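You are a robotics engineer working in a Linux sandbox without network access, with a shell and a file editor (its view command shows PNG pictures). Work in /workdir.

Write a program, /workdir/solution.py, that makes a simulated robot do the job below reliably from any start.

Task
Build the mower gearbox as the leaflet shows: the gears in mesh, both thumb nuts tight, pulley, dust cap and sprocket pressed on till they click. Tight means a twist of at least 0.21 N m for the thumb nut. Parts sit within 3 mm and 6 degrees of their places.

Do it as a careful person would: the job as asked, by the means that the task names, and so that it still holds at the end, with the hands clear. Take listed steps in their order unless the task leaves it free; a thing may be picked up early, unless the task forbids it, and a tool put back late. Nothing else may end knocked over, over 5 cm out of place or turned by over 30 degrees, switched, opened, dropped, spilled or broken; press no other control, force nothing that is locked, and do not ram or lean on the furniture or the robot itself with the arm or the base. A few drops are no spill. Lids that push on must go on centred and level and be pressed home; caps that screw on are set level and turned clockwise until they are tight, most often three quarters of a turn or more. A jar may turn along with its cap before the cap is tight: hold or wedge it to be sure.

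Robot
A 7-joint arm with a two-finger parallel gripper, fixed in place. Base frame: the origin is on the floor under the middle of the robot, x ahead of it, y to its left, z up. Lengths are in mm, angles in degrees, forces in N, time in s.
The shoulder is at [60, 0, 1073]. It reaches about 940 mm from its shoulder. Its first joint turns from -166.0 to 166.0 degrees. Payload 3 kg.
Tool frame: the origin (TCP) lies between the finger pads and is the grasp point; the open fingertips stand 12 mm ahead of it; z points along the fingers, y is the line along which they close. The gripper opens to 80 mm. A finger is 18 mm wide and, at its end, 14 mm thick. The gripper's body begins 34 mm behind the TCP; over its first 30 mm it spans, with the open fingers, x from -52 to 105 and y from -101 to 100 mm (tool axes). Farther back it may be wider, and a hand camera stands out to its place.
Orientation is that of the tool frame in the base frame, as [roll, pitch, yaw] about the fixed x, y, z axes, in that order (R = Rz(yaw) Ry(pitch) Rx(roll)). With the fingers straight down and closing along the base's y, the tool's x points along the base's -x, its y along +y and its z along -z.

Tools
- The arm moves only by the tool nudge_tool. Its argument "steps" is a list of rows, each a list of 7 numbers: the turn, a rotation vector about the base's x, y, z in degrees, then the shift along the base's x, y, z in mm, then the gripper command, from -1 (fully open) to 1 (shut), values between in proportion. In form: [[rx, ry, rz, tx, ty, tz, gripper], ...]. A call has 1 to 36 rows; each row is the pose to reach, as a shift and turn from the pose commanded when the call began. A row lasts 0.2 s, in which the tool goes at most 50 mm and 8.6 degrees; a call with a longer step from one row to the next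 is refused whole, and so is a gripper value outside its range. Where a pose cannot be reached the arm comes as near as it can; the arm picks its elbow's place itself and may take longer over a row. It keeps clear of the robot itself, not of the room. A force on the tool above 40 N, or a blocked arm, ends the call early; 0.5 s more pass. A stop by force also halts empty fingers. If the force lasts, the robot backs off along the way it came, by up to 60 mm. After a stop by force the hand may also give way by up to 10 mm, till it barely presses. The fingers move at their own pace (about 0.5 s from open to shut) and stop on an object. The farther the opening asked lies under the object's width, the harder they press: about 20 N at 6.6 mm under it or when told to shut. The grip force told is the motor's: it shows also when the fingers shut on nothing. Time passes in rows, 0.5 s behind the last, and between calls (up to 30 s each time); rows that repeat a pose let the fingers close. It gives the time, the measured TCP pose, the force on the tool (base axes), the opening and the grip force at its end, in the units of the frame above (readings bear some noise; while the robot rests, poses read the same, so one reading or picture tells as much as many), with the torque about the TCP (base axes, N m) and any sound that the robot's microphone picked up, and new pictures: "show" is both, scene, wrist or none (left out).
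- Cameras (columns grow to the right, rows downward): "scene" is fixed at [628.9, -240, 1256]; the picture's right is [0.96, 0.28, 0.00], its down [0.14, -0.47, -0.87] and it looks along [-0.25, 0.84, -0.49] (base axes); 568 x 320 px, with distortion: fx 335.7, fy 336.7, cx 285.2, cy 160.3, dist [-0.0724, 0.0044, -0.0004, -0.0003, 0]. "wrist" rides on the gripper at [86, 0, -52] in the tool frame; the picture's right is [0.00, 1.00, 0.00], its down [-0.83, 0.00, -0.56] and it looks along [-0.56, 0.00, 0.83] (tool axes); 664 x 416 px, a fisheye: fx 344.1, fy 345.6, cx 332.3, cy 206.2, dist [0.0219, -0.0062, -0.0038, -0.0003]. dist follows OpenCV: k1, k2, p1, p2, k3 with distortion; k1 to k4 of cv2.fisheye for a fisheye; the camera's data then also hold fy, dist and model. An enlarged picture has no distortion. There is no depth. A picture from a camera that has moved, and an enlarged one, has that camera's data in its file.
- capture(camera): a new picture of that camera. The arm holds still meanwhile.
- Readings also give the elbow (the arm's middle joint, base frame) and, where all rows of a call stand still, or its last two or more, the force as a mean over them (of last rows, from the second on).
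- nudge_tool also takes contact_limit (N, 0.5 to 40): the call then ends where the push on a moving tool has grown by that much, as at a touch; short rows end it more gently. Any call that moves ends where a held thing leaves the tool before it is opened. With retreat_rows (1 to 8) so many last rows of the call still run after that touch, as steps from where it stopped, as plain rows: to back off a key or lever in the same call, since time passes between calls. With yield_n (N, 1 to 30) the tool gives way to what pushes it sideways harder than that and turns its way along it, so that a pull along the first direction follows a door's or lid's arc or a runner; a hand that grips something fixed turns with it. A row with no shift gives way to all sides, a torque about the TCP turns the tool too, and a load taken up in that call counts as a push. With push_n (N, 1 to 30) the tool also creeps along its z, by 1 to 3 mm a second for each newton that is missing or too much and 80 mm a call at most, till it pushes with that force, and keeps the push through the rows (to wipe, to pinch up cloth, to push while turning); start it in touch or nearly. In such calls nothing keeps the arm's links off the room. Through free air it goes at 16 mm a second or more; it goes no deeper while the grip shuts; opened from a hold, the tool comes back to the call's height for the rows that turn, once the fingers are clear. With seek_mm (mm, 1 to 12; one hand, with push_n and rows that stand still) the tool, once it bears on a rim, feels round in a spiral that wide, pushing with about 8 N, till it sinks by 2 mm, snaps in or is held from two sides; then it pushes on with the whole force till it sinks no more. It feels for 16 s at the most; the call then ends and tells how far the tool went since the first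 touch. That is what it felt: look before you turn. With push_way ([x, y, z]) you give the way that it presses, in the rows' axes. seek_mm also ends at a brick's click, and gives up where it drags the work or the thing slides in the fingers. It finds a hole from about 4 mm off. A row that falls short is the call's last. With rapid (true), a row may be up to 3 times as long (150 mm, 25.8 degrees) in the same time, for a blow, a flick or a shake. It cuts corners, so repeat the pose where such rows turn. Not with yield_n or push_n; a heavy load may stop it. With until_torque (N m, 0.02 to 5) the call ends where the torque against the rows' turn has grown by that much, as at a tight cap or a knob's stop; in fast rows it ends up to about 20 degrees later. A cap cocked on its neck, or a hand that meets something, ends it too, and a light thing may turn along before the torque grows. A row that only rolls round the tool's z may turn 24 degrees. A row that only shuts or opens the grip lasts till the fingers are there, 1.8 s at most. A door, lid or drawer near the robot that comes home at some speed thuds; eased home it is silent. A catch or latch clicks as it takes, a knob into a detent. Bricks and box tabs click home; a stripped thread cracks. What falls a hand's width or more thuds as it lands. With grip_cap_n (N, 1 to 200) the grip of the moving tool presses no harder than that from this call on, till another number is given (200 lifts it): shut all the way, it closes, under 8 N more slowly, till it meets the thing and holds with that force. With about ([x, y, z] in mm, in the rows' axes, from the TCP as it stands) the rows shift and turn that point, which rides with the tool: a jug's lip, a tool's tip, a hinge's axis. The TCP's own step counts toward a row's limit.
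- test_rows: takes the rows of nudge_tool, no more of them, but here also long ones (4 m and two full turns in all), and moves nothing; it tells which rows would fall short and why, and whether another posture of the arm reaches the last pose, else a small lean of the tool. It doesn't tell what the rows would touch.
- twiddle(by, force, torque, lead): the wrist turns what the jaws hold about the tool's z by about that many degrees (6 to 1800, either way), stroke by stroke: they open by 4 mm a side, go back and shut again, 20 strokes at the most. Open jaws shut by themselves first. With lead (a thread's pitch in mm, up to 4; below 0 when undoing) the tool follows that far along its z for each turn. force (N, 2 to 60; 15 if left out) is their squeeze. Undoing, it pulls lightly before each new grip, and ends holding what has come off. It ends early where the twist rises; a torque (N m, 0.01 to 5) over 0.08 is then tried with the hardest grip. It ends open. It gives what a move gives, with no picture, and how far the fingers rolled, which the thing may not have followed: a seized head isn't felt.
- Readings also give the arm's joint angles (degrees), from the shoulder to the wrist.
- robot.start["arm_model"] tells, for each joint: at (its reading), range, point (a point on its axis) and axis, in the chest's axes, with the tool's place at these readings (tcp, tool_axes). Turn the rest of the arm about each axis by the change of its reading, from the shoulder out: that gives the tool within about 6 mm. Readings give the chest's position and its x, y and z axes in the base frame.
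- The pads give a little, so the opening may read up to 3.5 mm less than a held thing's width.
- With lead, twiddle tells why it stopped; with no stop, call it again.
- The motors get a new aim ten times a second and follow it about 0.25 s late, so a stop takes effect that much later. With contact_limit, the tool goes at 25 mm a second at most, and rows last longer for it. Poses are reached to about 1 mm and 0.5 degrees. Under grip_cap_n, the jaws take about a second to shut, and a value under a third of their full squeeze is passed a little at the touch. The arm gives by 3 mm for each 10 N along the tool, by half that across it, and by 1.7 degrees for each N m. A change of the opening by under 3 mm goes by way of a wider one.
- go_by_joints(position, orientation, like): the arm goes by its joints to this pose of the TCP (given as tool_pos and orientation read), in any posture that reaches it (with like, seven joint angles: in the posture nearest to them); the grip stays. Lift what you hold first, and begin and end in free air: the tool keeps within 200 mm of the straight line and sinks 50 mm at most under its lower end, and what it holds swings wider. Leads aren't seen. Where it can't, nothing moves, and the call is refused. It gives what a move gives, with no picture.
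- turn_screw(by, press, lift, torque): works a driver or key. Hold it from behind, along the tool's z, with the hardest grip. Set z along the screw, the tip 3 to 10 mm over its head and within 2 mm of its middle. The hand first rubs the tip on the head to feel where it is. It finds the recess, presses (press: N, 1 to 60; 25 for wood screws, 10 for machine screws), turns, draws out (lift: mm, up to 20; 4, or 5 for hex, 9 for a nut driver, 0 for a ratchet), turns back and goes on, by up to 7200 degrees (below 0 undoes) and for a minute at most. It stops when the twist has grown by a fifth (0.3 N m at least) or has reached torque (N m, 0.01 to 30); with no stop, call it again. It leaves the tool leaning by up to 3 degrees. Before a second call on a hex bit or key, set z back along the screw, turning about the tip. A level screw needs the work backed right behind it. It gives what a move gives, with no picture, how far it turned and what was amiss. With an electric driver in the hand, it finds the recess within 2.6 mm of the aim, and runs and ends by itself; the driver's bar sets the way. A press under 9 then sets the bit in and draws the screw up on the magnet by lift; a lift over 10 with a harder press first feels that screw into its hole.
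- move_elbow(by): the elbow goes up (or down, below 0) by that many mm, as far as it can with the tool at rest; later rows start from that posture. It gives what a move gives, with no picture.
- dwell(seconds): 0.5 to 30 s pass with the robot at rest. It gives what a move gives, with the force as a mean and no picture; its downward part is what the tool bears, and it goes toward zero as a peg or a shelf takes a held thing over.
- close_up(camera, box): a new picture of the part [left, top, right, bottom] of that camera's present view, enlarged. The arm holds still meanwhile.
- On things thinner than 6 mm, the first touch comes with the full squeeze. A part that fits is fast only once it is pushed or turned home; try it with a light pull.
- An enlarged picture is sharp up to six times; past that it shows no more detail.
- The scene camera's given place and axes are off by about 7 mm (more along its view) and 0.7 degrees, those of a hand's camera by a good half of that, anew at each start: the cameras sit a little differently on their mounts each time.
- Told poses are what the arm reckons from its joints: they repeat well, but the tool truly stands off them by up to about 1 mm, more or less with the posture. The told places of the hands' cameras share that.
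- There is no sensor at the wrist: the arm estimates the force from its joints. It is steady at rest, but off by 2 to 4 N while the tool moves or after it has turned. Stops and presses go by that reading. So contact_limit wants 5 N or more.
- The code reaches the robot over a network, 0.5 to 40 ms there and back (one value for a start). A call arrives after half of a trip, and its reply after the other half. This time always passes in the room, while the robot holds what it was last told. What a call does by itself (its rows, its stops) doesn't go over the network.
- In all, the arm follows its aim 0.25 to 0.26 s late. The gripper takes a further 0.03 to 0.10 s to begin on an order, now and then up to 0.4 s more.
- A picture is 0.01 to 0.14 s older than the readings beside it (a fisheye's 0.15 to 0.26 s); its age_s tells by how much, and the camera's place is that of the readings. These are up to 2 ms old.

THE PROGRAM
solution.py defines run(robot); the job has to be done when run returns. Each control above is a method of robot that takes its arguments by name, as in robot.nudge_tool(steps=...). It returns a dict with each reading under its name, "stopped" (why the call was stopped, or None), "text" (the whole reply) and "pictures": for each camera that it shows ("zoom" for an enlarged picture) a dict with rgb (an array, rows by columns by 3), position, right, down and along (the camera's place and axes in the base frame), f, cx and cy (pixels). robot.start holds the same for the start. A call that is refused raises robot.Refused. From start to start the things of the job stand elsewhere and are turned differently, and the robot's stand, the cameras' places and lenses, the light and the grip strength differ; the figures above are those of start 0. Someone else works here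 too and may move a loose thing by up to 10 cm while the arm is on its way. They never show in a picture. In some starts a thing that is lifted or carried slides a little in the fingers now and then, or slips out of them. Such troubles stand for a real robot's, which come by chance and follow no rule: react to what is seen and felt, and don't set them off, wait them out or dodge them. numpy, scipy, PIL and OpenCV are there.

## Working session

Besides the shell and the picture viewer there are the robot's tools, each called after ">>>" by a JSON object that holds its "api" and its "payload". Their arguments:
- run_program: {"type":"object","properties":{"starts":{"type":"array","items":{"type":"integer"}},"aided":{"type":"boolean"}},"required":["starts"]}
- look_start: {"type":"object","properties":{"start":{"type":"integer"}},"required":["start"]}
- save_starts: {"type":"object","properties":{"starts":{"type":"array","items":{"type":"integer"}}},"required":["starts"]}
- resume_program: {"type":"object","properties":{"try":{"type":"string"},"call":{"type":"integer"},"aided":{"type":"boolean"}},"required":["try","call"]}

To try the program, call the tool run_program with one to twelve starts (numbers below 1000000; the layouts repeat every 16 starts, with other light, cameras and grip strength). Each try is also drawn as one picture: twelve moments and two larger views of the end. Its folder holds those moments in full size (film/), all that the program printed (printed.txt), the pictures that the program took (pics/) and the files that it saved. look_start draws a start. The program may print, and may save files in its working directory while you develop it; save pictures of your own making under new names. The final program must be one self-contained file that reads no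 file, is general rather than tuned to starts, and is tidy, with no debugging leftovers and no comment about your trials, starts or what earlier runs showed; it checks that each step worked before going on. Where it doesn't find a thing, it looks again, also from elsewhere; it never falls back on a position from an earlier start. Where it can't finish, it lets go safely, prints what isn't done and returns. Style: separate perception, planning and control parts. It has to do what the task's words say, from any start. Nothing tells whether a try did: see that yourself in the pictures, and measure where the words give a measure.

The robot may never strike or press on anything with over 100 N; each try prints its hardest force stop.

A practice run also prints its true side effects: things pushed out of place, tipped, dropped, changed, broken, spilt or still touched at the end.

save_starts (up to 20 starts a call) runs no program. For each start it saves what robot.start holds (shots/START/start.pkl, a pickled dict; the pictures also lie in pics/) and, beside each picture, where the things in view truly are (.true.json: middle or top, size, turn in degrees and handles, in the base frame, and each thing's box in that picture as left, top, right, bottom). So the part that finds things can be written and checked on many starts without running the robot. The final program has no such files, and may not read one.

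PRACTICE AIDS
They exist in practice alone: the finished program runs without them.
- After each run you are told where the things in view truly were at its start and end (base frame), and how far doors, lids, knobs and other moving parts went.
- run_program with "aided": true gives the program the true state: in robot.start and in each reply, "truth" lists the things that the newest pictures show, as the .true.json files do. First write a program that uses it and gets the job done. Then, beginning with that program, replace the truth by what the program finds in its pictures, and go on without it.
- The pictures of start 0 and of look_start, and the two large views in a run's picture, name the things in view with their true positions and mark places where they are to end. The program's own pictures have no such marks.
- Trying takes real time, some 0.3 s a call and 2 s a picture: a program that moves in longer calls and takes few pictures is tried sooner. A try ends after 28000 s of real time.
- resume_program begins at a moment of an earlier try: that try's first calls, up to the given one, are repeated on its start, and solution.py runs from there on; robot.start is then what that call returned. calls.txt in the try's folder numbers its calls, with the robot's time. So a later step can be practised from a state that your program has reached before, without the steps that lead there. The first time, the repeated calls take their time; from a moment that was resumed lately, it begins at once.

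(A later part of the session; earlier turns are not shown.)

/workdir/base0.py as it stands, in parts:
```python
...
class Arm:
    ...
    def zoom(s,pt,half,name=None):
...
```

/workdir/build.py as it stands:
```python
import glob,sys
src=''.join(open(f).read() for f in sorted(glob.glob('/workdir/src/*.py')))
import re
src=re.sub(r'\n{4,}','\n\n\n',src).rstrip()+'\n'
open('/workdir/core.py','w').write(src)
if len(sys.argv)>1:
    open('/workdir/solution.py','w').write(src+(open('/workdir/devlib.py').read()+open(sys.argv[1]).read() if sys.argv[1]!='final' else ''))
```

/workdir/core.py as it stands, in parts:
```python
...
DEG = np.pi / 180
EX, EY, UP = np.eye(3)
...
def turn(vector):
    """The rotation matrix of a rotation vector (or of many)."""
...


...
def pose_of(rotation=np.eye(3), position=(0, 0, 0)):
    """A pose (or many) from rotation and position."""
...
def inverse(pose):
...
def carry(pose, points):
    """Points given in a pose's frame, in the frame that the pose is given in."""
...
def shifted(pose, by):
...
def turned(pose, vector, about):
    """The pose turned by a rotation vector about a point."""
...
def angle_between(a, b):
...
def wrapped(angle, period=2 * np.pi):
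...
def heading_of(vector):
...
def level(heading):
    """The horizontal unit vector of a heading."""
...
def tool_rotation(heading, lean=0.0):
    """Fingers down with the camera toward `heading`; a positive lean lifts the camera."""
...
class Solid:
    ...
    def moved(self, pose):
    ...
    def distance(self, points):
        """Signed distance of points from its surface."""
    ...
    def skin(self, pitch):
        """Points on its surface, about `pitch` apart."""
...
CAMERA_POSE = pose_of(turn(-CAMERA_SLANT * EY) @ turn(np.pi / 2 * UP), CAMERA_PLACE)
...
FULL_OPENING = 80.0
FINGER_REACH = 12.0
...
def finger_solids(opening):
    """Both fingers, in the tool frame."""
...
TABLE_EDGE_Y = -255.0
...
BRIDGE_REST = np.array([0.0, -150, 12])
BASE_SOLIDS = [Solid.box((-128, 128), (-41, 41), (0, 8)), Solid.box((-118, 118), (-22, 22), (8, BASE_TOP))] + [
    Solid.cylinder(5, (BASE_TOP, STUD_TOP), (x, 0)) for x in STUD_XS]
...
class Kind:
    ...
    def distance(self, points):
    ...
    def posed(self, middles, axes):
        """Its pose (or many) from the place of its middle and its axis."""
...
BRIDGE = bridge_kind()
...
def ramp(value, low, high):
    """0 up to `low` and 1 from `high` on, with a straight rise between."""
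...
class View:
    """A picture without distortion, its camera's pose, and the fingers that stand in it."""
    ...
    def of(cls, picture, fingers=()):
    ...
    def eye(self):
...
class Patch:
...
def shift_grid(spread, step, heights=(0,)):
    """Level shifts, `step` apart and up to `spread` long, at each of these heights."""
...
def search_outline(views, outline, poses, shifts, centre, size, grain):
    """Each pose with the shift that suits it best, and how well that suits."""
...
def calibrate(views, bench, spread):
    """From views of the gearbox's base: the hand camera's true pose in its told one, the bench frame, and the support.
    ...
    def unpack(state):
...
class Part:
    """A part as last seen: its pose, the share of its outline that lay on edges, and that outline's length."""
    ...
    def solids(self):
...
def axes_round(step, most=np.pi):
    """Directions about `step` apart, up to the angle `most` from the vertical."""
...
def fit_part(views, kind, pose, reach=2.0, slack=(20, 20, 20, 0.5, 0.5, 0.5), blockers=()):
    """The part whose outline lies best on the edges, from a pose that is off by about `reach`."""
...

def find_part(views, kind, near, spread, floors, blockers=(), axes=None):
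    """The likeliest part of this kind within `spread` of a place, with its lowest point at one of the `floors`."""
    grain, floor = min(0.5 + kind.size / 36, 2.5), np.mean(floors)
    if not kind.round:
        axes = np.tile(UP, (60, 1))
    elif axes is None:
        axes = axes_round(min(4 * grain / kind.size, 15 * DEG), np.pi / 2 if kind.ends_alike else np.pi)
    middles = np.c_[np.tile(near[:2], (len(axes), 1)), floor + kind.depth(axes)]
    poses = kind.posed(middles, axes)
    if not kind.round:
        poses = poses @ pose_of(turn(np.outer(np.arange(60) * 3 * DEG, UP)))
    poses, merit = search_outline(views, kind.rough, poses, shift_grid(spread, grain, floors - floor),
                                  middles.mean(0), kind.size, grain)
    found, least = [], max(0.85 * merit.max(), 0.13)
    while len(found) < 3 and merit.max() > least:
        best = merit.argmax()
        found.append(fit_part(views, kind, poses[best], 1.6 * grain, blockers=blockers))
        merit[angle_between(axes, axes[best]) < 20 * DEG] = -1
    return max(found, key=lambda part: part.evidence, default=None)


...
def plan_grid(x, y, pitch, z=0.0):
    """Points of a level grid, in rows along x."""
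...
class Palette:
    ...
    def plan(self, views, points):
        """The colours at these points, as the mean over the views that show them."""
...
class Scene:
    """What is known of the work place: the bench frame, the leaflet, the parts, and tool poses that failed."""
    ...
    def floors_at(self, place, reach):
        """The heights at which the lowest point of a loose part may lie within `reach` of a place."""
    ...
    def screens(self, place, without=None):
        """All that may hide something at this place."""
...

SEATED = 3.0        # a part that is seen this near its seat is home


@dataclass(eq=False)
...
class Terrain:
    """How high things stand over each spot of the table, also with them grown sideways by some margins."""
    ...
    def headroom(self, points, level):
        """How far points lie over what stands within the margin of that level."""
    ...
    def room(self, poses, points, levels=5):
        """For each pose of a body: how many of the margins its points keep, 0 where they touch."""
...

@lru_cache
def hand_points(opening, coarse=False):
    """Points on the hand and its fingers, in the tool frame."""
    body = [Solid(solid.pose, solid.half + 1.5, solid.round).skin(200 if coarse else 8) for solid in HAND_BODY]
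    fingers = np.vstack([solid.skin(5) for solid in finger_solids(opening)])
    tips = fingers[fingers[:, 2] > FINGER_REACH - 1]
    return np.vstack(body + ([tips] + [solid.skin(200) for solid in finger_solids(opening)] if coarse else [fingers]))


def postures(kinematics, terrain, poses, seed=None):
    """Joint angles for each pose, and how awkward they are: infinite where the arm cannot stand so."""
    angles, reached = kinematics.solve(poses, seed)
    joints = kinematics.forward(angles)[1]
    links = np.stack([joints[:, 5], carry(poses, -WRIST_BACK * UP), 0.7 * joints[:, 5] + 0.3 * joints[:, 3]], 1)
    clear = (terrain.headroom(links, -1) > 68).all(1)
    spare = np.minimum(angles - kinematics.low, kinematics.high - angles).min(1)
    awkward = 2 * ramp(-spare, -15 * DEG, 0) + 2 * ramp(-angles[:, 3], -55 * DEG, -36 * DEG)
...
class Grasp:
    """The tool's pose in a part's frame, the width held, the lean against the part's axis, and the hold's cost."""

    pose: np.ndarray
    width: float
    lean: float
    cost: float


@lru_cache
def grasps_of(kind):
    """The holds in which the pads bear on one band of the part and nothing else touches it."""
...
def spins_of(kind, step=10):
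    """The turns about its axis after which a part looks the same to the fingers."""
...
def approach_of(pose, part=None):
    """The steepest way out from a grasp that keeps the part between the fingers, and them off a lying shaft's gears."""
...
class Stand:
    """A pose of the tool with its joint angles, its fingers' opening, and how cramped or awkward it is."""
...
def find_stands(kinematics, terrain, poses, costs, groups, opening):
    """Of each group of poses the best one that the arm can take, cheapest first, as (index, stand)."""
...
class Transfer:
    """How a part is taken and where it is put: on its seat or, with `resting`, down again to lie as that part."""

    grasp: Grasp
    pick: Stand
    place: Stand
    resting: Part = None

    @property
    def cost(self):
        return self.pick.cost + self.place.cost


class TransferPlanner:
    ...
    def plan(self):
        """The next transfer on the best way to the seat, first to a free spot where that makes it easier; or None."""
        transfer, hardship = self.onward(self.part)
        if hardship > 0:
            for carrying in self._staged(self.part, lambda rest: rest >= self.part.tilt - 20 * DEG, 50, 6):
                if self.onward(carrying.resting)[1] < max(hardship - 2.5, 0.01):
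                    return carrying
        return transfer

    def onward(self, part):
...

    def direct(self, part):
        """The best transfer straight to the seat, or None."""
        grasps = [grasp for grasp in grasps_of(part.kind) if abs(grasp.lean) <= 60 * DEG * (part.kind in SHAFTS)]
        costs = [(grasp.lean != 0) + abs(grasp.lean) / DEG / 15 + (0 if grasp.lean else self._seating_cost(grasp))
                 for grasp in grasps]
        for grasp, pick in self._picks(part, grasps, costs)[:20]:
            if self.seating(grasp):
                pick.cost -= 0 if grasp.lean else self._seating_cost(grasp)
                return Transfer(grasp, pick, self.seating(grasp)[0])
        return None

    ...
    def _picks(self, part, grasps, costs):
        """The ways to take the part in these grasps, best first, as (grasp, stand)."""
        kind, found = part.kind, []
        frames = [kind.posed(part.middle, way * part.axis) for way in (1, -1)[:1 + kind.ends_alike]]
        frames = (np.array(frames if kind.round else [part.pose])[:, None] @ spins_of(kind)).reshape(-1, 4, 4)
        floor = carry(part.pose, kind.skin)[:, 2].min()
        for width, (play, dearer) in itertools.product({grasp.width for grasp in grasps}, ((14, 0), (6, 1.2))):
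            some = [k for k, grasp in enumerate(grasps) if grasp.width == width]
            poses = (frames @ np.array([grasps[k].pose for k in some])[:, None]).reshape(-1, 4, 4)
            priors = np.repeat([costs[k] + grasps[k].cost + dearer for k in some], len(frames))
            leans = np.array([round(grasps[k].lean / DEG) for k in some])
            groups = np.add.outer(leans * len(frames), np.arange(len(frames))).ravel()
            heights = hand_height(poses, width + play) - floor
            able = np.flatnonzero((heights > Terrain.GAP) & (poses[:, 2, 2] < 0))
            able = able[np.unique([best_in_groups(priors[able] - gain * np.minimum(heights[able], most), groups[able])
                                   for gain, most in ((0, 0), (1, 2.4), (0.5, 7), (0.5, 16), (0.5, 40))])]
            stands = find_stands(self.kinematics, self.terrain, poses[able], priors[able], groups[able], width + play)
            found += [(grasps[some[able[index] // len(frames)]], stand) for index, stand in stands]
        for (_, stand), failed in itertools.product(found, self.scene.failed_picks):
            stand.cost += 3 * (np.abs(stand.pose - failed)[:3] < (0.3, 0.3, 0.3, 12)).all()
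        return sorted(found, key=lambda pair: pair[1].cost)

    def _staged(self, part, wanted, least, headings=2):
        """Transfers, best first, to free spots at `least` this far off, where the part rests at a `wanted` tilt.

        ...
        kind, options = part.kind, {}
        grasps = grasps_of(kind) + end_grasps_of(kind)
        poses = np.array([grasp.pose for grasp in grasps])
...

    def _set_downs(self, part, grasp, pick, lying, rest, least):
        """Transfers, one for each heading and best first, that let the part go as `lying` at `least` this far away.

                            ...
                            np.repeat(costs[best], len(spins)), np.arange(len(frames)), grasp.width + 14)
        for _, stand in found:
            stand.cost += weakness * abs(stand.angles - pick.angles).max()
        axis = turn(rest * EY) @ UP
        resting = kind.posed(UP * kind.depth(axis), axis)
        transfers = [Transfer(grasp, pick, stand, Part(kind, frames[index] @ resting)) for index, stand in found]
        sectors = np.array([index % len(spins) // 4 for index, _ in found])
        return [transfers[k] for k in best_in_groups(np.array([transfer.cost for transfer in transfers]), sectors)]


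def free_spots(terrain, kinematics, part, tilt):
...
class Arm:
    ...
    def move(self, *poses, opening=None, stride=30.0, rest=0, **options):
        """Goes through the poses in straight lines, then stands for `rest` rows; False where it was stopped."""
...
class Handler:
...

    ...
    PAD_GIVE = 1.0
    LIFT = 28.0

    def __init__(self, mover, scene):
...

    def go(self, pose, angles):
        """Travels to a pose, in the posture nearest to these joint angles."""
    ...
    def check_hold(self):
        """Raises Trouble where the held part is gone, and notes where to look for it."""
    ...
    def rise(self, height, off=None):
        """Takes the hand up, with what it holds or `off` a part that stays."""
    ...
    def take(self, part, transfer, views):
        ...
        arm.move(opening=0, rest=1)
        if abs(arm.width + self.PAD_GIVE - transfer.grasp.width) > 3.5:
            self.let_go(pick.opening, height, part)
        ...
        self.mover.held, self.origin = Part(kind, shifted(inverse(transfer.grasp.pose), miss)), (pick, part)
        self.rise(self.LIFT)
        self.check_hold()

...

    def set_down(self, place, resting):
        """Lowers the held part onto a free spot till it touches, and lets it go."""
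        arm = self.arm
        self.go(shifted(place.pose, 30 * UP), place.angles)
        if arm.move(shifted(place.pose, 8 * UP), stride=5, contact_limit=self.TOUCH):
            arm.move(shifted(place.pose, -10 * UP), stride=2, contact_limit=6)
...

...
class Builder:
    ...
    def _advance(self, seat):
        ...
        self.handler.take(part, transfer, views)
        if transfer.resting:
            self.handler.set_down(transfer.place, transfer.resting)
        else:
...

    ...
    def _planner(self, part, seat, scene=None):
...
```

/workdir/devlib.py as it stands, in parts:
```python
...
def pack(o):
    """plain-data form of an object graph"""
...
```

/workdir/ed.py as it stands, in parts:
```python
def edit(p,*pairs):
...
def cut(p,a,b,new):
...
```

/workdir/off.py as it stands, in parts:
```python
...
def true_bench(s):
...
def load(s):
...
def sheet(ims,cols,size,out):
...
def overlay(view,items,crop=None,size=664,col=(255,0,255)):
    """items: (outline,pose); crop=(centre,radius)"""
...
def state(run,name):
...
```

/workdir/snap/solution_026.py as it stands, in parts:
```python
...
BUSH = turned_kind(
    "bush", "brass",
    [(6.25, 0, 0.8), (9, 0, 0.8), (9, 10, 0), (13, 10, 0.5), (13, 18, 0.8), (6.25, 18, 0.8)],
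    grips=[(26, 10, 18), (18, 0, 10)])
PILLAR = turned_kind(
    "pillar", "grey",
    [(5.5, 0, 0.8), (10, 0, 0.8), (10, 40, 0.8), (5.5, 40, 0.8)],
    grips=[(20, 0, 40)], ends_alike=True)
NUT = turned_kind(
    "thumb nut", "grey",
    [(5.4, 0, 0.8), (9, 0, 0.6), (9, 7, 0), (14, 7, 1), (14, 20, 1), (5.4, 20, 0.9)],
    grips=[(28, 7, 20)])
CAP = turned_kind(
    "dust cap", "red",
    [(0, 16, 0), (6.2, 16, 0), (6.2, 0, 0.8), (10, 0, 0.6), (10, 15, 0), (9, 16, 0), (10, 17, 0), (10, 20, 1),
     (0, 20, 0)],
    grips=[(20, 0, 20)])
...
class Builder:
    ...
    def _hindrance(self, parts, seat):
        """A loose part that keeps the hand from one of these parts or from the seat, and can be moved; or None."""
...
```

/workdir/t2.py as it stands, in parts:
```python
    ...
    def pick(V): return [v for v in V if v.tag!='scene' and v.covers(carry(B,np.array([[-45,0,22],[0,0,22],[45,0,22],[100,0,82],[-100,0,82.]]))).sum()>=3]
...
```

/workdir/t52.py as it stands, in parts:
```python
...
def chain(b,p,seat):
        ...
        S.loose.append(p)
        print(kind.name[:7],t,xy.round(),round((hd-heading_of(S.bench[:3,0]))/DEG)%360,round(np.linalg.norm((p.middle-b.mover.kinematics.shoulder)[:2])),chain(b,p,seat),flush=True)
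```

```bash
cd /workdir; export OMP_NUM_THREADS=1 OPENBLAS_NUM_THREADS=1; cat > t53.py <<'E'
from off import *
def pics(run,ns):
    out=[]
    for n in ns:
        d=json.load(open(f'runs/{run}/pics/{n:03d}_zoom.json')); d['rgb']=cv2.imread(f'runs/{run}/pics/{n:03d}_zoom.png')[:,:,::-1]
        v=View.of(d); tool=v.camera@inverse(CAMERA_POSE); v.fingers=[s.moved(tool) for s in finger_solids(40)]; out.append(v)
    return out
if __name__=='__main__':
    ns=sorted(int(f.split('/')[-1][:3]) for f in glob.glob('runs/026_start407/pics/*zoom.png'))
    V=pics('026_start407',ns[2:8]); B=true_bench(407)
    ch,B,s=calibrate(V,B,8); print(s,B[:3,3]); B=shifted(B,UP)
    W=pics('026_start407',[469,472])
    for v in W: v.camera=v.camera@ch
    S=Scene(B); near=np.array([293,494,768.])
    t=time.time(); p=find_part(W,BRIDGE,near,76,S.floors_at(near,93),S.screens(near)); print(time.time()-t)
    print(inverse(B)@p.pose,p.support,p.tilt/DEG,p.middle)
    for k in range(3):
        p=fit_part(W,BRIDGE,p.pose,2.5,blockers=S.screens(near)); print(p.support,p.tilt/DEG,p.middle)
    pickle.dump((inverse(B)@p.pose,B,ch),open('v/b407.pkl','wb'))
    sheet([overlay(v,[(BRIDGE.fine,p.pose)]) for v in W],2,664,'v/m.png')
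E
timeout 300 python3 t53.py
```

```text
0.7847696858837526 [375.59 574.24 753.85]
0.5521113872528076
[[  -1.     -0.01    0.     -1.83]
 [   0.01   -0.98    0.2  -114.22]
 [  -0.      0.2     0.98    8.97]
 [   0.      0.      0.      1.  ]] 0.9126509517526425 11.341726430511113 [294.24 495.45 768.73]
0.9117317934579383 11.33665708696622 [294.24 495.45 768.73]
0.9118336835144109 11.336905113196647 [294.24 495.45 768.73]
0.9116718313532962 11.336677847629854 [294.24 495.45 768.73]
```

```bash
cd /workdir; cat ed.py; cat > p1.py <<'E'
from ed import *
edit('c3_parts',
('''def find_part(views, kind, near, spread, floors, blockers=(), axes=None):
    """The likeliest part of this kind within `spread` of a place, with its lowest point at one of the `floors`."""
    grain, floor = min(0.5 + kind.size / 36, 2.5), np.mean(floors)
    if not kind.round:
        axes = np.tile(UP, (60, 1))
    elif axes is None:
        axes = axes_round(min(4 * grain / kind.size, 15 * DEG), np.pi / 2 if kind.ends_alike else np.pi)
    middles = np.c_[np.tile(near[:2], (len(axes), 1)), floor + kind.depth(axes)]
    poses = kind.posed(middles, axes)
    if not kind.round:
        poses = poses @ pose_of(turn(np.outer(np.arange(60) * 3 * DEG, UP)))
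    poses, merit = search_outline(views, kind.rough, poses, shift_grid(spread, grain, floors - floor),
                                  middles.mean(0), kind.size, grain)
''','''def ways_to_lie(kind, step, axes):
    """Poses of a part with its middle over the origin and its lowest point level with it; with `axes`, only those."""
    if kind.round:
        axes = axes_round(step, np.pi / 2 if kind.ends_alike else np.pi) if axes is None else axes
        return kind.posed(np.outer(kind.depth(axes), UP), axes)
    rolls, pitches = (range(-75, 91, 15), (-9, 0, 9)) if axes is None else ([0], [0])
    angles = list(itertools.product(rolls, pitches, range(0, 180, 3)))
    rotations = Rotation.from_euler("xyz", angles, degrees=True).as_matrix()
    return pose_of(rotations, np.outer(abs(rotations[:, 2]) @ kind.solids[0].half, UP) - rotations @ kind.middle)


def find_part(views, kind, near, spread, floors, blockers=(), axes=None):
    """The likeliest part of this kind within `spread` of a place, with its lowest point at one of the `floors`."""
    grain, floor = min(0.5 + kind.size / 36, 2.5), np.mean(floors)
    poses = shifted(ways_to_lie(kind, min(4 * grain / kind.size, 15 * DEG), axes), (*near[:2], floor))
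    axes, centre = poses[:, :3, 2], carry(poses, kind.middle).mean(0)
    poses, merit = search_outline(views, kind.rough, poses, shift_grid(spread, grain, floors - floor), centre,
                                  kind.size, grain)
'''))
edit('d3_grasps',
('''@lru_cache
def releases_of(kind):''','''@lru_cache
def towing_grasps_of(kind):
    """The holds across a plate, out to its end, in which the hand may lean and roll to keep clear of other things."""
    (length, width, thickness), grasps = 2 * kind.solids[0].half, []
    for aside, heading, lean, roll, depth in itertools.product(
            np.linspace(0, length / 2 - 20, 4), (0.0, np.pi), range(-60, 61, 15), range(-24, 25, 8), (2, 5, 8, 10)):
        rotation = turn(roll * DEG * EX) @ tool_rotation(heading, lean * DEG)
        pose = pose_of(rotation, kind.middle + aside * EX - depth * rotation[:, 2])
        borne = depth + width / 2 * abs(np.sin(roll * DEG)) - thickness / 2 < FINGER_REACH - 3
        if borne and kind.distance(carry(pose, hand_points(width + 14))).min() > 2:
            grasps.append(Grasp(pose, width, lean * DEG, aside / 50 + abs(roll) / 12 + abs(lean) / 40 + depth / 6))
    return grasps


@lru_cache
def releases_of(kind):'''),
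('''    """How a part is taken and where it is put: on its seat or, with `resting`, down again to lie as that part."""

    grasp: Grasp
    pick: Stand
    place: Stand
    resting: Part = None
''','''    """How a part is taken and where it is put: on its seat or, with `resting`, down again to lie as that part.

    A part that is towed is drawn through the tool poses of `way`.
    """

    grasp: Grasp
    pick: Stand
    place: Stand
    resting: Part = None
    way: list = ()
'''),
('''        transfer, hardship = self.onward(self.part)
        if hardship > 0:''','''        if not self.part.kind.round:
            return self.direct(self.part) or self.towing()
        transfer, hardship = self.onward(self.part)
        if hardship > 0:'''),
('''    def direct(self, part):
''','''    def towing(self):
        """The best transfer that draws a plate to where it can be taken by its middle; or None."""
        kind, grasps = self.part.kind, towing_grasps_of(self.part.kind)
        poses = (self.part.pose @ spins_of(kind)[:, None] @ np.array([grasp.pose for grasp in grasps])).reshape(-1, 4, 4)
        costs = np.tile([grasp.cost for grasp in grasps], 2) + self._discouragement(poses)
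        picks = find_stands(self.kinematics, self.terrain, poses, costs, np.arange(len(poses)), grasps[0].width + 14)
        ends = np.array([index // len(grasps) for index, _ in picks])
        tows = [self._tow(grasps[picks[k][0] % len(grasps)], picks[k][1], swerve * DEG, draw)
                for end in (0, 1) for k in np.flatnonzero(ends == end)[:20:5]
                for swerve, draw in itertools.product(range(-45, 46, 15), range(0, 201, 40))]
        onward = [(tow, self.direct(tow.resting)) for tow in sorted(filter(None, tows), key=lambda tow: tow.cost)[:80]]
        return min((pair for pair in onward if pair[1]), key=lambda pair: pair[0].cost + pair[1].cost, default=[None])[0]

    def _tow(self, grasp, pick, swerve, draw):
        """The transfer that swings a plate about its free end and then draws it lengthwise; None where it snags.

        The free end may trail over the low fixtures.
        """
        kind, plate, floor = self.part.kind, pick.pose @ inverse(grasp.pose), self.scene.bench[2, 3]
        tail, heading = carry(plate, -kind.radius * EX), heading_of(plate[:3, 0]) + swerve
        moves = [turned(np.eye(4), share * swerve * UP, tail) for share in np.linspace(0, 1, 7)]
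        moves = np.array(moves + [shifted(moves[-1], step * level(heading)) for step in range(10, draw + 1, 10)])
        way = shifted(moves @ pick.pose, LIFT * approach_of(pick.pose))
        underside = plan_grid((-112, 112), (-14, 14), 7).reshape(-1, 3)
        swept = carry(moves[1:] @ plate, underside)
        swept[..., 2] = np.maximum(swept[..., 2] + LIFT * ramp(underside[:, 0], -kind.radius, kind.radius),
                                   floor + LOW_FIXTURES)
        ground = swept[-1, :, 2] - self.terrain.headroom(swept[-1], 1)
        if (self.terrain.headroom(swept, 0).min() < -2 or ground.max() > floor + LOW_FIXTURES
                or carry(self.terrain.to_bench, swept[-1])[:, 1].min() < TABLE_EDGE_Y
                or not self.terrain.room(way, hand_points(pick.opening), 1).all()):
            return None
        resting = Part(kind, pose_of(turn(heading * UP), (*(moves[-1] @ plate)[:2, 3], ground.max())))
        body = np.vstack([hand_points(pick.opening), carry(inverse(grasp.pose), kind.skin)])
        place = shifted(way[-1], -self.terrain.headroom(carry(way[-1], body), 0).min() * UP)
        angles, awkward = postures(self.kinematics, self.terrain, place[None], pick.angles)
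        cost = awkward[0] + abs(swerve) + draw / 100 + (ground.max() - np.median(ground)) / 8
        return Transfer(grasp, pick, Stand(place, angles[0], pick.opening, cost), resting, list(way)) if cost < 99 else None

    def direct(self, part):
'''),
('''        for (_, stand), failed in itertools.product(found, self.scene.failed_picks):
            stand.cost += 3 * (np.abs(stand.pose - failed)[:3] < (0.3, 0.3, 0.3, 12)).all()
        return sorted(found, key=lambda pair: pair[1].cost)
''','''        for _, stand in found:
            stand.cost += self._discouragement(stand.pose)
        return sorted(found, key=lambda pair: pair[1].cost)

    def _discouragement(self, poses):
        """What it costs that a pose of the tool (or each of many) is like those in which picks have failed."""
        return sum(3 * (np.abs(poses - failed)[..., :3, :] < (0.3, 0.3, 0.3, 12)).all((-2, -1))
                   for failed in self.scene.failed_picks)
'''))
edit('d0_order',('''SEATED = 3.0        # a part that is seen this near its seat is home
''','''SEATED = 3.0        # a part that is seen this near its seat is home
LIFT = 28.0         # a part is raised by this much before it is moved sideways
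'''))
edit('b_models',('''BASE_SOLIDS = [''','''LOW_FIXTURES = 13.5     # no rail, nest or block stands higher
BASE_SOLIDS = ['''))
edit('e4_handler',('''    LIFT = 28.0
''',''),('self.rise(self.LIFT)','self.rise(LIFT)'),
('''    def set_down(self, place, resting):
        """Lowers the held part onto a free spot till it touches, and lets it go."""
        arm = self.arm
        self.go(shifted(place.pose, 30 * UP), place.angles)
''','''    def tow(self, transfer):
        """Draws the held part along its way, as far as it follows, and sets it down there."""
        arm, place, resting = self.arm, transfer.place, transfer.resting
        if not arm.move(*transfer.way, stride=10, contact_limit=15):
            short = arm.pose @ inverse(transfer.way[-1])
            place, resting = replace(place, pose=short @ place.pose), replace(resting, pose=short @ resting.pose)
        self.check_hold()
        self._lower(place, resting)

    def set_down(self, place, resting):
        """Carries the held part to a free spot and sets it down there."""
        self.go(shifted(place.pose, 30 * UP), place.angles)
        self._lower(place, resting)

    def _lower(self, place, resting):
        """Lowers the held part till it touches, and lets it go."""
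        arm = self.arm
'''))
edit('f_builder',('''        if transfer.resting:
            self.handler.set_down''','''        if transfer.way:
            self.handler.tow(transfer)
        elif transfer.resting:
            self.handler.set_down'''))
E
python3 p1.py; python3 build.py; cat > t54.py <<'E'
from off import *
import sys
rng=np.random.default_rng(int(sys.argv[2]))
def rest(S,xy,hd):
    best=None
    for roll in range(-30,31,3):
        for pitch in (-4,-2,0,2,4):
            R=Rotation.from_euler('xyz',(roll,pitch,hd),degrees=True).as_matrix()
            P=S.bench@pose_of(R,np.r_[xy,200]-R@BRIDGE.middle); pts=carry(P,BRIDGE.skin[::3]); gap=T.headroom(pts,0).min()
            if best is None or gap>best[0]: best=gap,shifted(P,-gap*UP),roll,pitch
    return best[1:]
for run in sys.argv[1].split(','):
  for y in eval(sys.argv[3]):
    b=state(run,'done8'); S=b.scene; seat=b.to_do[0]; S.loose=[p for p in S.loose if p.kind is not BRIDGE]; T=Terrain(S)
    x,hd=rng.normal(0,8),rng.normal(0,4)
    P,roll,pitch=rest(S,(x,y),hd); p=Part(BRIDGE,P); S.loose.append(p); t=time.time()
    r=b._planner(p,seat).plan(); I=inverse(S.bench)
    s='NONE' if r is None else 'direct %.1f'%r.cost if not r.resting else f'tow at {r.grasp.pose[:3,3].round()} lean {r.grasp.lean/DEG:.0f} roll {np.degrees(np.arcsin(r.grasp.pose[2,1])):.0f} cost {r.pick.cost:.1f}+{r.place.cost:.1f} -> {carry(I,r.resting.middle).round()} hd {wrapped(heading_of((I@r.resting.pose)[:3,0]),np.pi)/DEG:.0f}'
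    print(run,carry(I,p.middle).round(),round(hd),roll,pitch,s,f'{time.time()-t:.0f}s',flush=True)
E
export OMP_NUM_THREADS=1 OPENBLAS_NUM_THREADS=1; timeout 500 python3 t54.py 025_start305,025_start306 1 '(-140,-125,-114,-100,-85,-70,-56,60,80)'
```

```text
def edit(p,*pairs):
    p='/workdir/src/'+p.removesuffix('.py')+'.py'; s=open(p).read()
    for a,b in pairs:
        assert a in s,(p,a); s=s.replace(a,b)
    open(p,'w').write(s)
def cut(p,a,b,new):
    p='/workdir/src/'+p.removesuffix('.py')+'.py'; s=open(p).read(); i=s.index(a); j=s.index(b,i) if b else len(s)
    open(p,'w').write(s[:i]+new+s[j:])
025_start305 [   3. -140.   17.] 3 0 0 direct 2.2 1s
025_start305 [   3. -125.   17.] -5 0 0 direct 3.6 1s
025_start305 [   7. -114.   14.] 2 -15 0 tow at [63.  1. 10.] lean 0 roll -16 cost 4.8+2.0 -> [  12. -145.   17.] hd 17 6s
025_start305 [  -4. -100.    9.] 2 0 0 tow at [95.  1. 15.] lean 0 roll -8 cost 9.2+2.4 -> [ -37. -141.   17.] hd 17 2s
025_start305 [  3. -85.   9.] 1 0 0 NONE 1s
025_start305 [  0. -70.  11.] 2 6 0 NONE 1s
025_start305 [ -6. -56.  12.] -1 6 0 NONE 1s
025_start305 [-4. 60. 11.] 2 -15 0 NONE 1s
025_start305 [ 0. 80.  5.] -1 0 0 NONE 1s
025_start306 [  -6. -140.   17.] -1 0 0 direct 2.2 1s
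025_start306 [   0. -125.   16.] -1 -30 0 tow at [95.  2. 10.] lean 0 roll -24 cost 7.8+1.9 -> [   3. -157.   17.] hd 14 2s
025_start306 [  10. -114.   15.] 4 -15 0 tow at [63.  1. 10.] lean 0 roll -16 cost 4.1+2.0 -> [  16. -145.   17.] hd 19 6s
025_start306 [ -22. -100.   13.] -8 -12 0 tow at [102.   1.  12.] lean 45 roll -8 cost 9.1+2.2 -> [ -22. -131.   17.] hd 7 2s
025_start306 [ -1. -85.   9.] -2 0 0 NONE 1s
025_start306 [  2. -70.  11.] 1 6 0 NONE 1s
025_start306 [ 17. -56.  13.] -4 6 0 NONE 1s
025_start306 [-3. 60. 21.] 8 24 0 NONE 1s
025_start306 [ 5. 80. 24.] 3 6 -4 NONE 2s
```

```bash
cd /workdir; cat > p2.py <<'E'
from ed import *
cut('d3_grasps','''@lru_cache
def towing_grasps_of(kind):''','''@lru_cache
def releases_of''','''@lru_cache
def towing_grasps_of(kind):
    """The holds across a plate, out to a skew one on its round end, in which the hand may lean and roll."""
    (length, width, thickness), grasps = 2 * kind.solids[0].half, []
    places = [(aside, 0) for aside in (0, 32, 64)] + [(length / 2 - 14, skew) for skew in range(-30, 31, 15)]
    body = hand_points(0)[hand_points(0)[:, 2] < -30]
    for (aside, skew), heading, lean, roll, bite in itertools.product(
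            places, (0, 180), range(-45, 46, 15), range(-24, 25, 8), (5.5, 8, 11, 14)):
        rotation = turn(roll * DEG * EX) @ tool_rotation((heading + skew) * DEG, lean * DEG)
        corner = rotation @ (-np.sign(lean) * 9.5, 0, FINGER_REACH)
        pose = pose_of(rotation, np.array([aside, skew / 7, thickness - bite]) - corner * (0.7, 1, 1))
        borne = bite - width / 2 * abs(np.sin(roll * DEG)) > 4
        if borne and kind.distance(carry(pose, body[::3])).min() > 3:
            cost = aside / 50 + abs(skew) / 12 + abs(roll) / 12 + abs(lean) / 40 + 8 / bite
            grasps.append(Grasp(pose, width + abs(skew) / 12, lean * DEG, cost))
    return grasps


''')
E
python3 p2.py; python3 build.py; export OMP_NUM_THREADS=1 OPENBLAS_NUM_THREADS=1; sed -i "s/lean {r.grasp.lean\/DEG:.0f} roll/lean {r.grasp.lean\/DEG:.0f} w {r.grasp.width:.1f} roll/" t54.py; timeout 500 python3 t54.py 025_start305,025_start306,025_start307 1 '(-125,-114,-100,-85,-70,-56,-46,60,80)'
```

```text
025_start305 [   3. -125.   16.] 3 -21 2 tow at [32.  5.  7.] lean 0 w 40.0 roll -24 cost 3.5+1.9 -> [   8. -156.   17.] hd 18 7s
025_start305 [   3. -114.   15.] -5 -6 -2 tow at [32. -3. 11.] lean 0 w 40.0 roll -16 cost 3.5+2.2 -> [  -4. -144.   17.] hd -20 7s
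025_start305 [   7. -100.    9.] 2 3 0 tow at [105.  -7.  19.] lean 15 w 42.5 roll 0 cost 7.0+2.6 -> [  -6. -158.   17.] hd -28 4s
025_start305 [ -4. -85.   9.] 2 0 0 tow at [102.  -0.  14.] lean 45 w 40.0 roll 0 cost 5.4+1.7 -> [  13. -142.    9.] hd 32 6s
025_start305 [  3. -70.  11.] 1 6 0 tow at [99.  2. 20.] lean 30 w 41.2 roll 0 cost 6.7+2.9 -> [  19. -127.   17.] hd 31 6s
025_start305 [  0. -56.  12.] 2 6 0 tow at [102.   5.  20.] lean 45 w 42.5 roll 0 cost 9.2+2.7 -> [-109. -121.    9.] hd 17 3s
025_start305 [ -6. -46.  53.] -1 30 -4 direct 5.7 1s
025_start305 [-4. 60. 11.] 2 -15 0 tow at [102.   0.  17.] lean 45 w 41.2 roll 8 cost 8.6+2.9 -> [156.  65.  12.] hd 2 2s
025_start305 [ 0. 80.  5.] -1 0 0 tow at [101.  -4.  16.] lean 0 w 42.5 roll 0 cost 6.5+1.7 -> [-160.   83.    5.] hd -1 2s
025_start306 [  -6. -125.   16.] -1 -30 0 tow at [97.  6.  9.] lean 15 w 40.0 roll -24 cost 6.0+2.1 -> [  -3. -157.   17.] hd 14 7s
025_start306 [   0. -114.   14.] -1 -15 0 tow at [97. -4. 10.] lean 15 w 40.0 roll 16 cost 5.4+2.4 -> [  -4. -145.   17.] hd -16 7s
025_start306 [  10. -100.    9.] 4 0 0 tow at [99. -2. 17.] lean 30 w 41.2 roll 0 cost 6.2+2.7 -> [170. -89.   9.] hd 4 5s
025_start306 [-22. -85.   9.] -8 0 0 tow at [97.  1. 19.] lean 15 w 42.5 roll 0 cost 7.0+2.6 -> [ -14. -144.   17.] hd 22 6s
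025_start306 [ -1. -70.  11.] -2 6 0 tow at [101.  -4.  16.] lean 0 w 42.5 roll 0 cost 6.5+2.6 -> [199. -75.   9.] hd -2 6s
025_start306 [  2. -56.  12.] 1 6 0 tow at [102.   5.  20.] lean 45 w 42.5 roll 0 cost 12.4+3.1 -> [-148. -129.    9.] hd 16 2s
025_start306 [ 17. -46.  53.] -4 30 -4 direct 4.9 1s
025_start306 [-3. 60. 21.] 8 24 0 NONE 2s
025_start306 [ 5. 80. 24.] 3 6 -4 NONE 2s
025_start307 [  -4. -125.   17.] -7 -12 -2 tow at [ 0. -3. 11.] lean 0 w 40.0 roll -16 cost 2.4+1.9 -> [ -11. -155.   17.] hd -22 8s
025_start307 [   1. -114.   14.] 0 -12 0 tow at [ 4. -4. 13.] lean 15 w 40.0 roll -16 cost 3.5+2.2 -> [ -14. -173.   17.] hd -30 8s
025_start307 [ -10. -100.    9.] -3 0 0 tow at [99.  2. 17.] lean 30 w 41.2 roll 0 cost 5.9+2.7 -> [ -46. -138.   17.] hd 12 5s
025_start307 [ -1. -85.   9.] -4 0 0 tow at [102.  -0.  14.] lean 45 w 40.0 roll 0 cost 6.5+3.1 -> [  14. -164.    9.] hd -34 6s
025_start307 [ -1. -70.  11.] 0 6 0 tow at [102.  -0.  20.] lean 45 w 40.0 roll 0 cost 6.3+2.7 -> [  15. -127.   17.] hd 30 7s
025_start307 [  0. -56.  12.] -2 6 0 tow at [102.  -5.  20.] lean 45 w 42.5 roll 0 cost 9.4+2.9 -> [160. -61.  13.] hd -2 3s
025_start307 [  5. -46.  53.] 4 30 -4 direct 5.4 1s
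025_start307 [ 3. 60. 11.] -3 -15 0 NONE 2s
025_start307 [ 6. 80.  5.] -2 0 0 tow at [101.  -4.  16.] lean 0 w 42.5 roll 0 cost 7.2+3.7 -> [-27. 121.   5.] hd -17 3s
```

```bash
cd /workdir; export OMP_NUM_THREADS=1 OPENBLAS_NUM_THREADS=1; python3 - <<'E'
s=open('t52.py').read()
s=s.replace("        print(kind.name[:7],t,xy.round()","        t0=time.time(); r=b._planner(p,seat).plan() or b._hindrance([p],seat)\n        if r is None: pickle.dump((run,n,pack(S)),open(f'v/none_{n}_{sys.argv[2]}_{t}_{rep}.pkl','wb'))\n        print(kind.name[:7],t,xy.round()").replace("chain(b,p,seat),flush","'ok' if r else f'NONE none_{n}_{sys.argv[2]}_{t}_{rep}',round(time.time()-t0),flush")
open('t55.py','w').write(s)
E
(timeout 280 python3 t55.py 025_start305 1 30 '(15,)' > v/a.txt &  timeout 280 python3 t55.py 025_start306 2 18 '(12,7)' > v/b.txt; wait); cat v/a.txt v/b.txt | awk '{print $1,$2,($0~/NONE/)}' | sort | uniq -c; grep -h NONE v/a.txt v/b.txt; python3 -c "
from off import *
for k in (CAP,NUT,PILLAR,BUSH): print(k.name,[(round(a/DEG),round(b/DEG),round(c)) for a,b,c in releases_of(k)])"
```

```text
     19 dust ca 0
     11 dust ca 1
     26 thumb n 0
      3 thumb n 1
dust ca 90 [-228.   44.] 284 707 NONE none_15_1_90_1 2
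dust ca 90 [  53. -149.] 314 421 NONE none_15_1_90_4 2
dust ca 90 [-136.  168.] 336 779 NONE none_15_1_90_7 2
dust ca 90 [-108. -220.] 322 421 NONE none_15_1_90_9 2
dust ca 90 [118.  53.] 191 614 NONE none_15_1_90_10 2
dust ca 90 [-250.   12.] 61 692 NONE none_15_1_90_12 2
dust ca 90 [-158.  169.] 3 787 NONE none_15_1_90_19 2
dust ca 90 [ -3. 118.] 193 693 NONE none_15_1_90_20 2
dust ca 90 [-110.   51.] 180 660 NONE none_15_1_90_21 2
dust ca 90 [-215.  -94.] 142 586 NONE none_15_1_90_23 2
dust ca 90 [  2. -79.] 297 501 NONE none_15_1_90_29 2
thumb n 54 [-42. 204.] 327 849 NONE none_12_2_54_8 6
thumb n 54 [-55. -62.] 334 596 NONE none_12_2_54_14 3
thumb n 90 [67. 60.] 132 691 NONE none_12_2_90_0 6
dust cap [(0, 0, 0), (5, 0, 1), (10, 0, 2), (15, 0, 2), (75, 90, 15), (80, 90, 14), (85, 90, 13), (90, 90, 12), (95, 90, 13), (100, 90, 14), (105, 90, 15), (165, 180, 20), (170, 180, 19), (175, 180, 18), (180, 180, 17)]
thumb nut [(0, 0, 0), (5, 0, 1), (10, 0, 2), (15, 0, 2), (40, 54, 13), (45, 54, 12), (50, 54, 11), (55, 54, 11), (60, 54, 32), (65, 54, 33), (75, 90, 15), (80, 90, 14), (85, 90, 13), (90, 90, 12), (95, 90, 13), (100, 90, 14), (105, 90, 15), (165, 180, 20), (170, 180, 19), (175, 180, 18), (180, 180, 17)]
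pillar [(0, 0, 0), (5, 0, 1), (10, 0, 2), (15, 0, 22), (75, 90, 15), (80, 90, 14), (85, 90, 13), (90, 90, 12), (95, 90, 13), (100, 90, 14), (105, 90, 15), (165, 180, 20), (170, 180, 19), (175, 180, 18), (180, 180, 17)]
bush [(0, 0, 0), (5, 0, 1), (10, 0, 2), (15, 0, 2), (55, 68, 14), (60, 68, 13), (65, 68, 12), (70, 68, 12), (75, 68, 33), (80, 68, 33), (90, 90, 12), (95, 90, 13), (100, 90, 14), (105, 90, 15), (165, 180, 20), (170, 180, 19), (175, 180, 18), (180, 180, 17)]
```

```bash
cd /workdir; cat > p3.py <<'E'
from ed import *
cut('d3_grasps','''@lru_cache
def end_grasps_of(kind):''','''@lru_cache
def towing_grasps_of''','''def pinches_of(kind, lying):
    """The holds from any side, square or not, in which the pads meet opposite spots of a part that lies so."""
    weight, grasps = carry(lying, kind.weight_z * UP), []
    for heading, lean, aside, depth in itertools.product(
            range(0, 360, 15), range(-30, 31, 15), (-4, 0, 4), (-2, 2, 6, 10, 14)):
        rotation = tool_rotation(heading * DEG, lean * DEG)
        pose = pose_of(rotation, weight - rotation @ (aside, 0, depth))
        points = carry(inverse(pose) @ lying, kind.skin)
        x, y, z = points.T
        padded, near = (abs(x) < 8.5) & (z > -5) & (z < FINGER_REACH - 1), (abs(x) < 12) & (z < FINGER_REACH + 3)
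        if padded.sum() < 4 or z.min() < -30:
            continue
        width, middle = np.ptp(y[padded]), (y[padded].min() + y[padded].max()) / 2
        one, other = (points[padded & (side * (y - middle) > width / 2 - 0.7)].mean(0) for side in (-1, 1))
        skew, bulge = angle_between(other - one, EY), np.ptp(y[near]) - width
        if 10 < width < FULL_OPENING - 12 and skew < 25 * DEG and bulge < 3:
            cost = 3 + 4 * skew + bulge / 2 + abs(aside) / 8 + abs(lean) / 30 + abs(depth - 3) / 8
            grasps.append(Grasp(inverse(lying) @ pose @ pose_of(position=middle * EY), 2 * np.ceil(width / 2), 0.0, cost,
                                settling=width - 10))
    return grasps


''')
edit('d3_grasps',
('''    """The tool's pose in a part's frame, the width held, the lean against the part's axis, and the hold's cost."""
''','''    """The tool's pose in a part's frame, the width held, the lean against the part's axis, and the hold's cost.

    A hold that is not square may get narrower by up to `settling` as the part turns between the pads.
    """
'''),
('''    lean: float
    cost: float
''','''    lean: float
    cost: float
    settling: float = 0.0
'''),
("Grasp(pose, width + abs(skew) / 12, lean * DEG, cost))","Grasp(pose, width + abs(skew) / 8, lean * DEG, cost, settling=abs(skew) / 8))"),
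("grasps = grasps_of(kind) + end_grasps_of(kind)","grasps = grasps_of(kind)"),
('''                    return carrying
        return transfer
''','''                    return carrying
        return transfer or self.freeing()
'''),
('''    def towing(self):
''','''    def freeing(self):
        """The best transfer that pinches the part out of a corner and lays it where it can go on from; or None."""
        part, kind, picks = self.part, self.part.kind, []
        axis = turn(part.tilt * EY) @ UP
        lying = pose_of(turn(part.tilt * EY), UP * kind.depth(axis) - axis * kind.height / 2)
        frame = pose_of(turn(heading_of(part.axis) * UP), part.middle - UP * kind.depth(axis)) @ lying
        pinches = pinches_of(kind, lying)
        for width in {grasp.width for grasp in pinches}:
            grasps = [grasp for grasp in pinches if grasp.width == width]
            poses = frame @ np.array([grasp.pose for grasp in grasps])
            costs = [grasp.cost for grasp in grasps] + self._discouragement(poses)
            stands = find_stands(self.kinematics, self.terrain, poses, costs, np.arange(len(poses)), width + 7)
            picks += [(grasps[index], stand) for index, stand in stands]
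        rest = min(releases_of(kind), key=lambda release: abs(release[0] - part.tilt))[1]
        transfers = [transfer for grasp, pick in sorted(picks, key=lambda pair: pair[1].cost)[:2]
                     for transfer in self._set_downs(part, grasp, pick, lying, rest, 40)]
        return next((transfer for transfer in transfers if self.onward(transfer.resting)[0]), None)

    def towing(self):
'''),
('''        return sum(3 * (np.abs(poses - failed)[..., :3, :] < (0.3, 0.3, 0.3, 12)).all((-2, -1))
                   for failed in self.scene.failed_picks)
''','''        misses = poses[..., None, :3, :] - np.reshape(self.scene.failed_picks, (-1, 4, 4))[:, :3]
        return 3 * (np.abs(misses) < (0.3, 0.3, 0.3, 12)).all((-2, -1)).sum(-1)
'''))
edit('e4_handler',('''        if abs(arm.width + self.PAD_GIVE - transfer.grasp.width) > 3.5:''','''        if not -3.5 <= transfer.grasp.width - arm.width - self.PAD_GIVE <= 3.5 + transfer.grasp.settling:'''))
E
python3 p3.py; python3 build.py; cat > t56.py <<'E'
from off import *
import sys
for f in sorted(glob.glob(sys.argv[1])):
    run,n,S=pickle.load(open(f,'rb')); S=unpack(S); b=state(run,f'done{n}'); b.scene=S; p=S.loose[-1]; seat=b.to_do[0]; t=time.time()
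    r=b._planner(p,seat).plan(); I=inverse(S.bench)
    s='NONE' if r is None else f'w {r.grasp.width} settle {r.grasp.settling:.0f} c {r.grasp.cost:.1f} pick {r.pick.cost:.1f} z {(I@r.pick.pose)[:3,2]} y {heading_of((I@r.pick.pose)[:3,1])/DEG:.0f} tcp {carry(I,r.pick.pose[:3,3])-carry(I,p.middle)} -> {r.resting and carry(I,r.resting.middle).round()}'
    print(f[7:-4],p.kind.name,carry(I,p.middle).round(),round(heading_of(I[:3,:3]@p.axis)/DEG),s,f'{time.time()-t:.0f}s',flush=True)
E
export OMP_NUM_THREADS=1 OPENBLAS_NUM_THREADS=1; (timeout 400 python3 t56.py 'v/none_15*' > v/a.txt & timeout 400 python3 t56.py 'v/none_12*' >v/b.txt; wait); cat v/a.txt v/b.txt
```

```text
15_1_90_1 dust cap [-228.   44.   10.] -76 w 30.0 settle 18 c 3.5 pick 4.0 z [ 0.  0. -1.] y -121 tcp [-0.07  0.04  6.  ] -> [-270.   70.   10.] 9s
15_1_90_10 dust cap [118.  53.  10.] -169 w 30.0 settle 18 c 5.0 pick 5.9 z [-0.28 -0.42 -0.87] y 146 tcp [2.81 4.23 8.66] -> [210.  70.  10.] 7s
15_1_90_12 dust cap [-250.   12.   10.] 61 w 30.0 settle 18 c 4.0 pick 4.6 z [ 0.  0. -1.] y -74 tcp [3.77 1.06 6.  ] -> [-240.   70.   10.] 6s
15_1_90_19 dust cap [-158.  169.   -4.] 3 w 20.0 settle 10 c 5.4 pick 6.8 z [-0.01  0.26 -0.97] y -177 tcp [ 0.37 -7.48 12.49] -> [-240.   70.   10.] 5s
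15_1_90_20 dust cap [ -3. 118.  -4.] -167 w 24.0 settle 14 c 6.2 pick 7.2 z [ 0.01  0.26 -0.97] y -2 tcp [-0.23  2.35  6.83] -> [-240.   70.   10.] 6s
15_1_90_21 dust cap [-110.   51.   10.] -180 w 22.0 settle 10 c 4.9 pick 5.2 z [ 0.   -0.26 -0.97] y -180 tcp [-0.03  3.62 13.52] -> [-150.   70.   10.] 7s
15_1_90_23 dust cap [-215.  -94.   10.] 142 w 30.0 settle 18 c 4.0 pick 4.6 z [ 0.  0. -1.] y -83 tcp [4.05 0.48 6.  ] -> [-210.  -50.   10.] 6s
15_1_90_29 dust cap [  2. -79.  10.] -63 w 30.0 settle 18 c 4.5 pick 5.0 z [ 0.  0. -1.] y 162 tcp [-1.2  -3.73 10.  ] -> [   0. -140.   10.] 5s
15_1_90_4 dust cap [  53. -149.   10.] -46 w 30.0 settle 18 c 3.5 pick 4.1 z [ 0.  0. -1.] y -91 tcp [-0.08  0.    6.  ] -> [   0. -140.   10.] 6s
15_1_90_7 dust cap [-136.  168.   -4.] -24 w 28.0 settle 17 c 6.1 pick 6.6 z [-0.09  0.24 -0.97] y -159 tcp [ 2.64 -6.92 12.49] -> [-240.   70.   10.] 5s
15_1_90_9 dust cap [-108. -220.   -4.] -38 w 30.0 settle 18 c 4.0 pick 4.5 z [ 0.  0. -1.] y -173 tcp [ 0.5  -3.89  6.  ] -> [-120. -170.   10.] 6s
12_2_54_14 thumb nut [-55. -62.  13.] -26 w 32.0 settle 20 c 4.0 pick 6.2 z [-0.02  0.26 -0.97] y -176 tcp [ 1.95 -2.09  6.78] -> [  -0. -140.   13.] 10s
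12_2_54_8 thumb nut [-42. 204.  -1.] -33 w 32.0 settle 20 c 5.6 pick 8.0 z [-0.05  0.25 -0.97] y -168 tcp [ 3.53 -6.82  9.61] -> [-240.   70.   13.] 9s
12_2_90_0 thumb nut [67. 60. 15.] 132 w 32.0 settle 21 c 4.2 pick 4.8 z [ 0.05 -0.25 -0.97] y -168 tcp [-2.33  2.59  5.8 ] -> [150.  70.  14.] 8s
```

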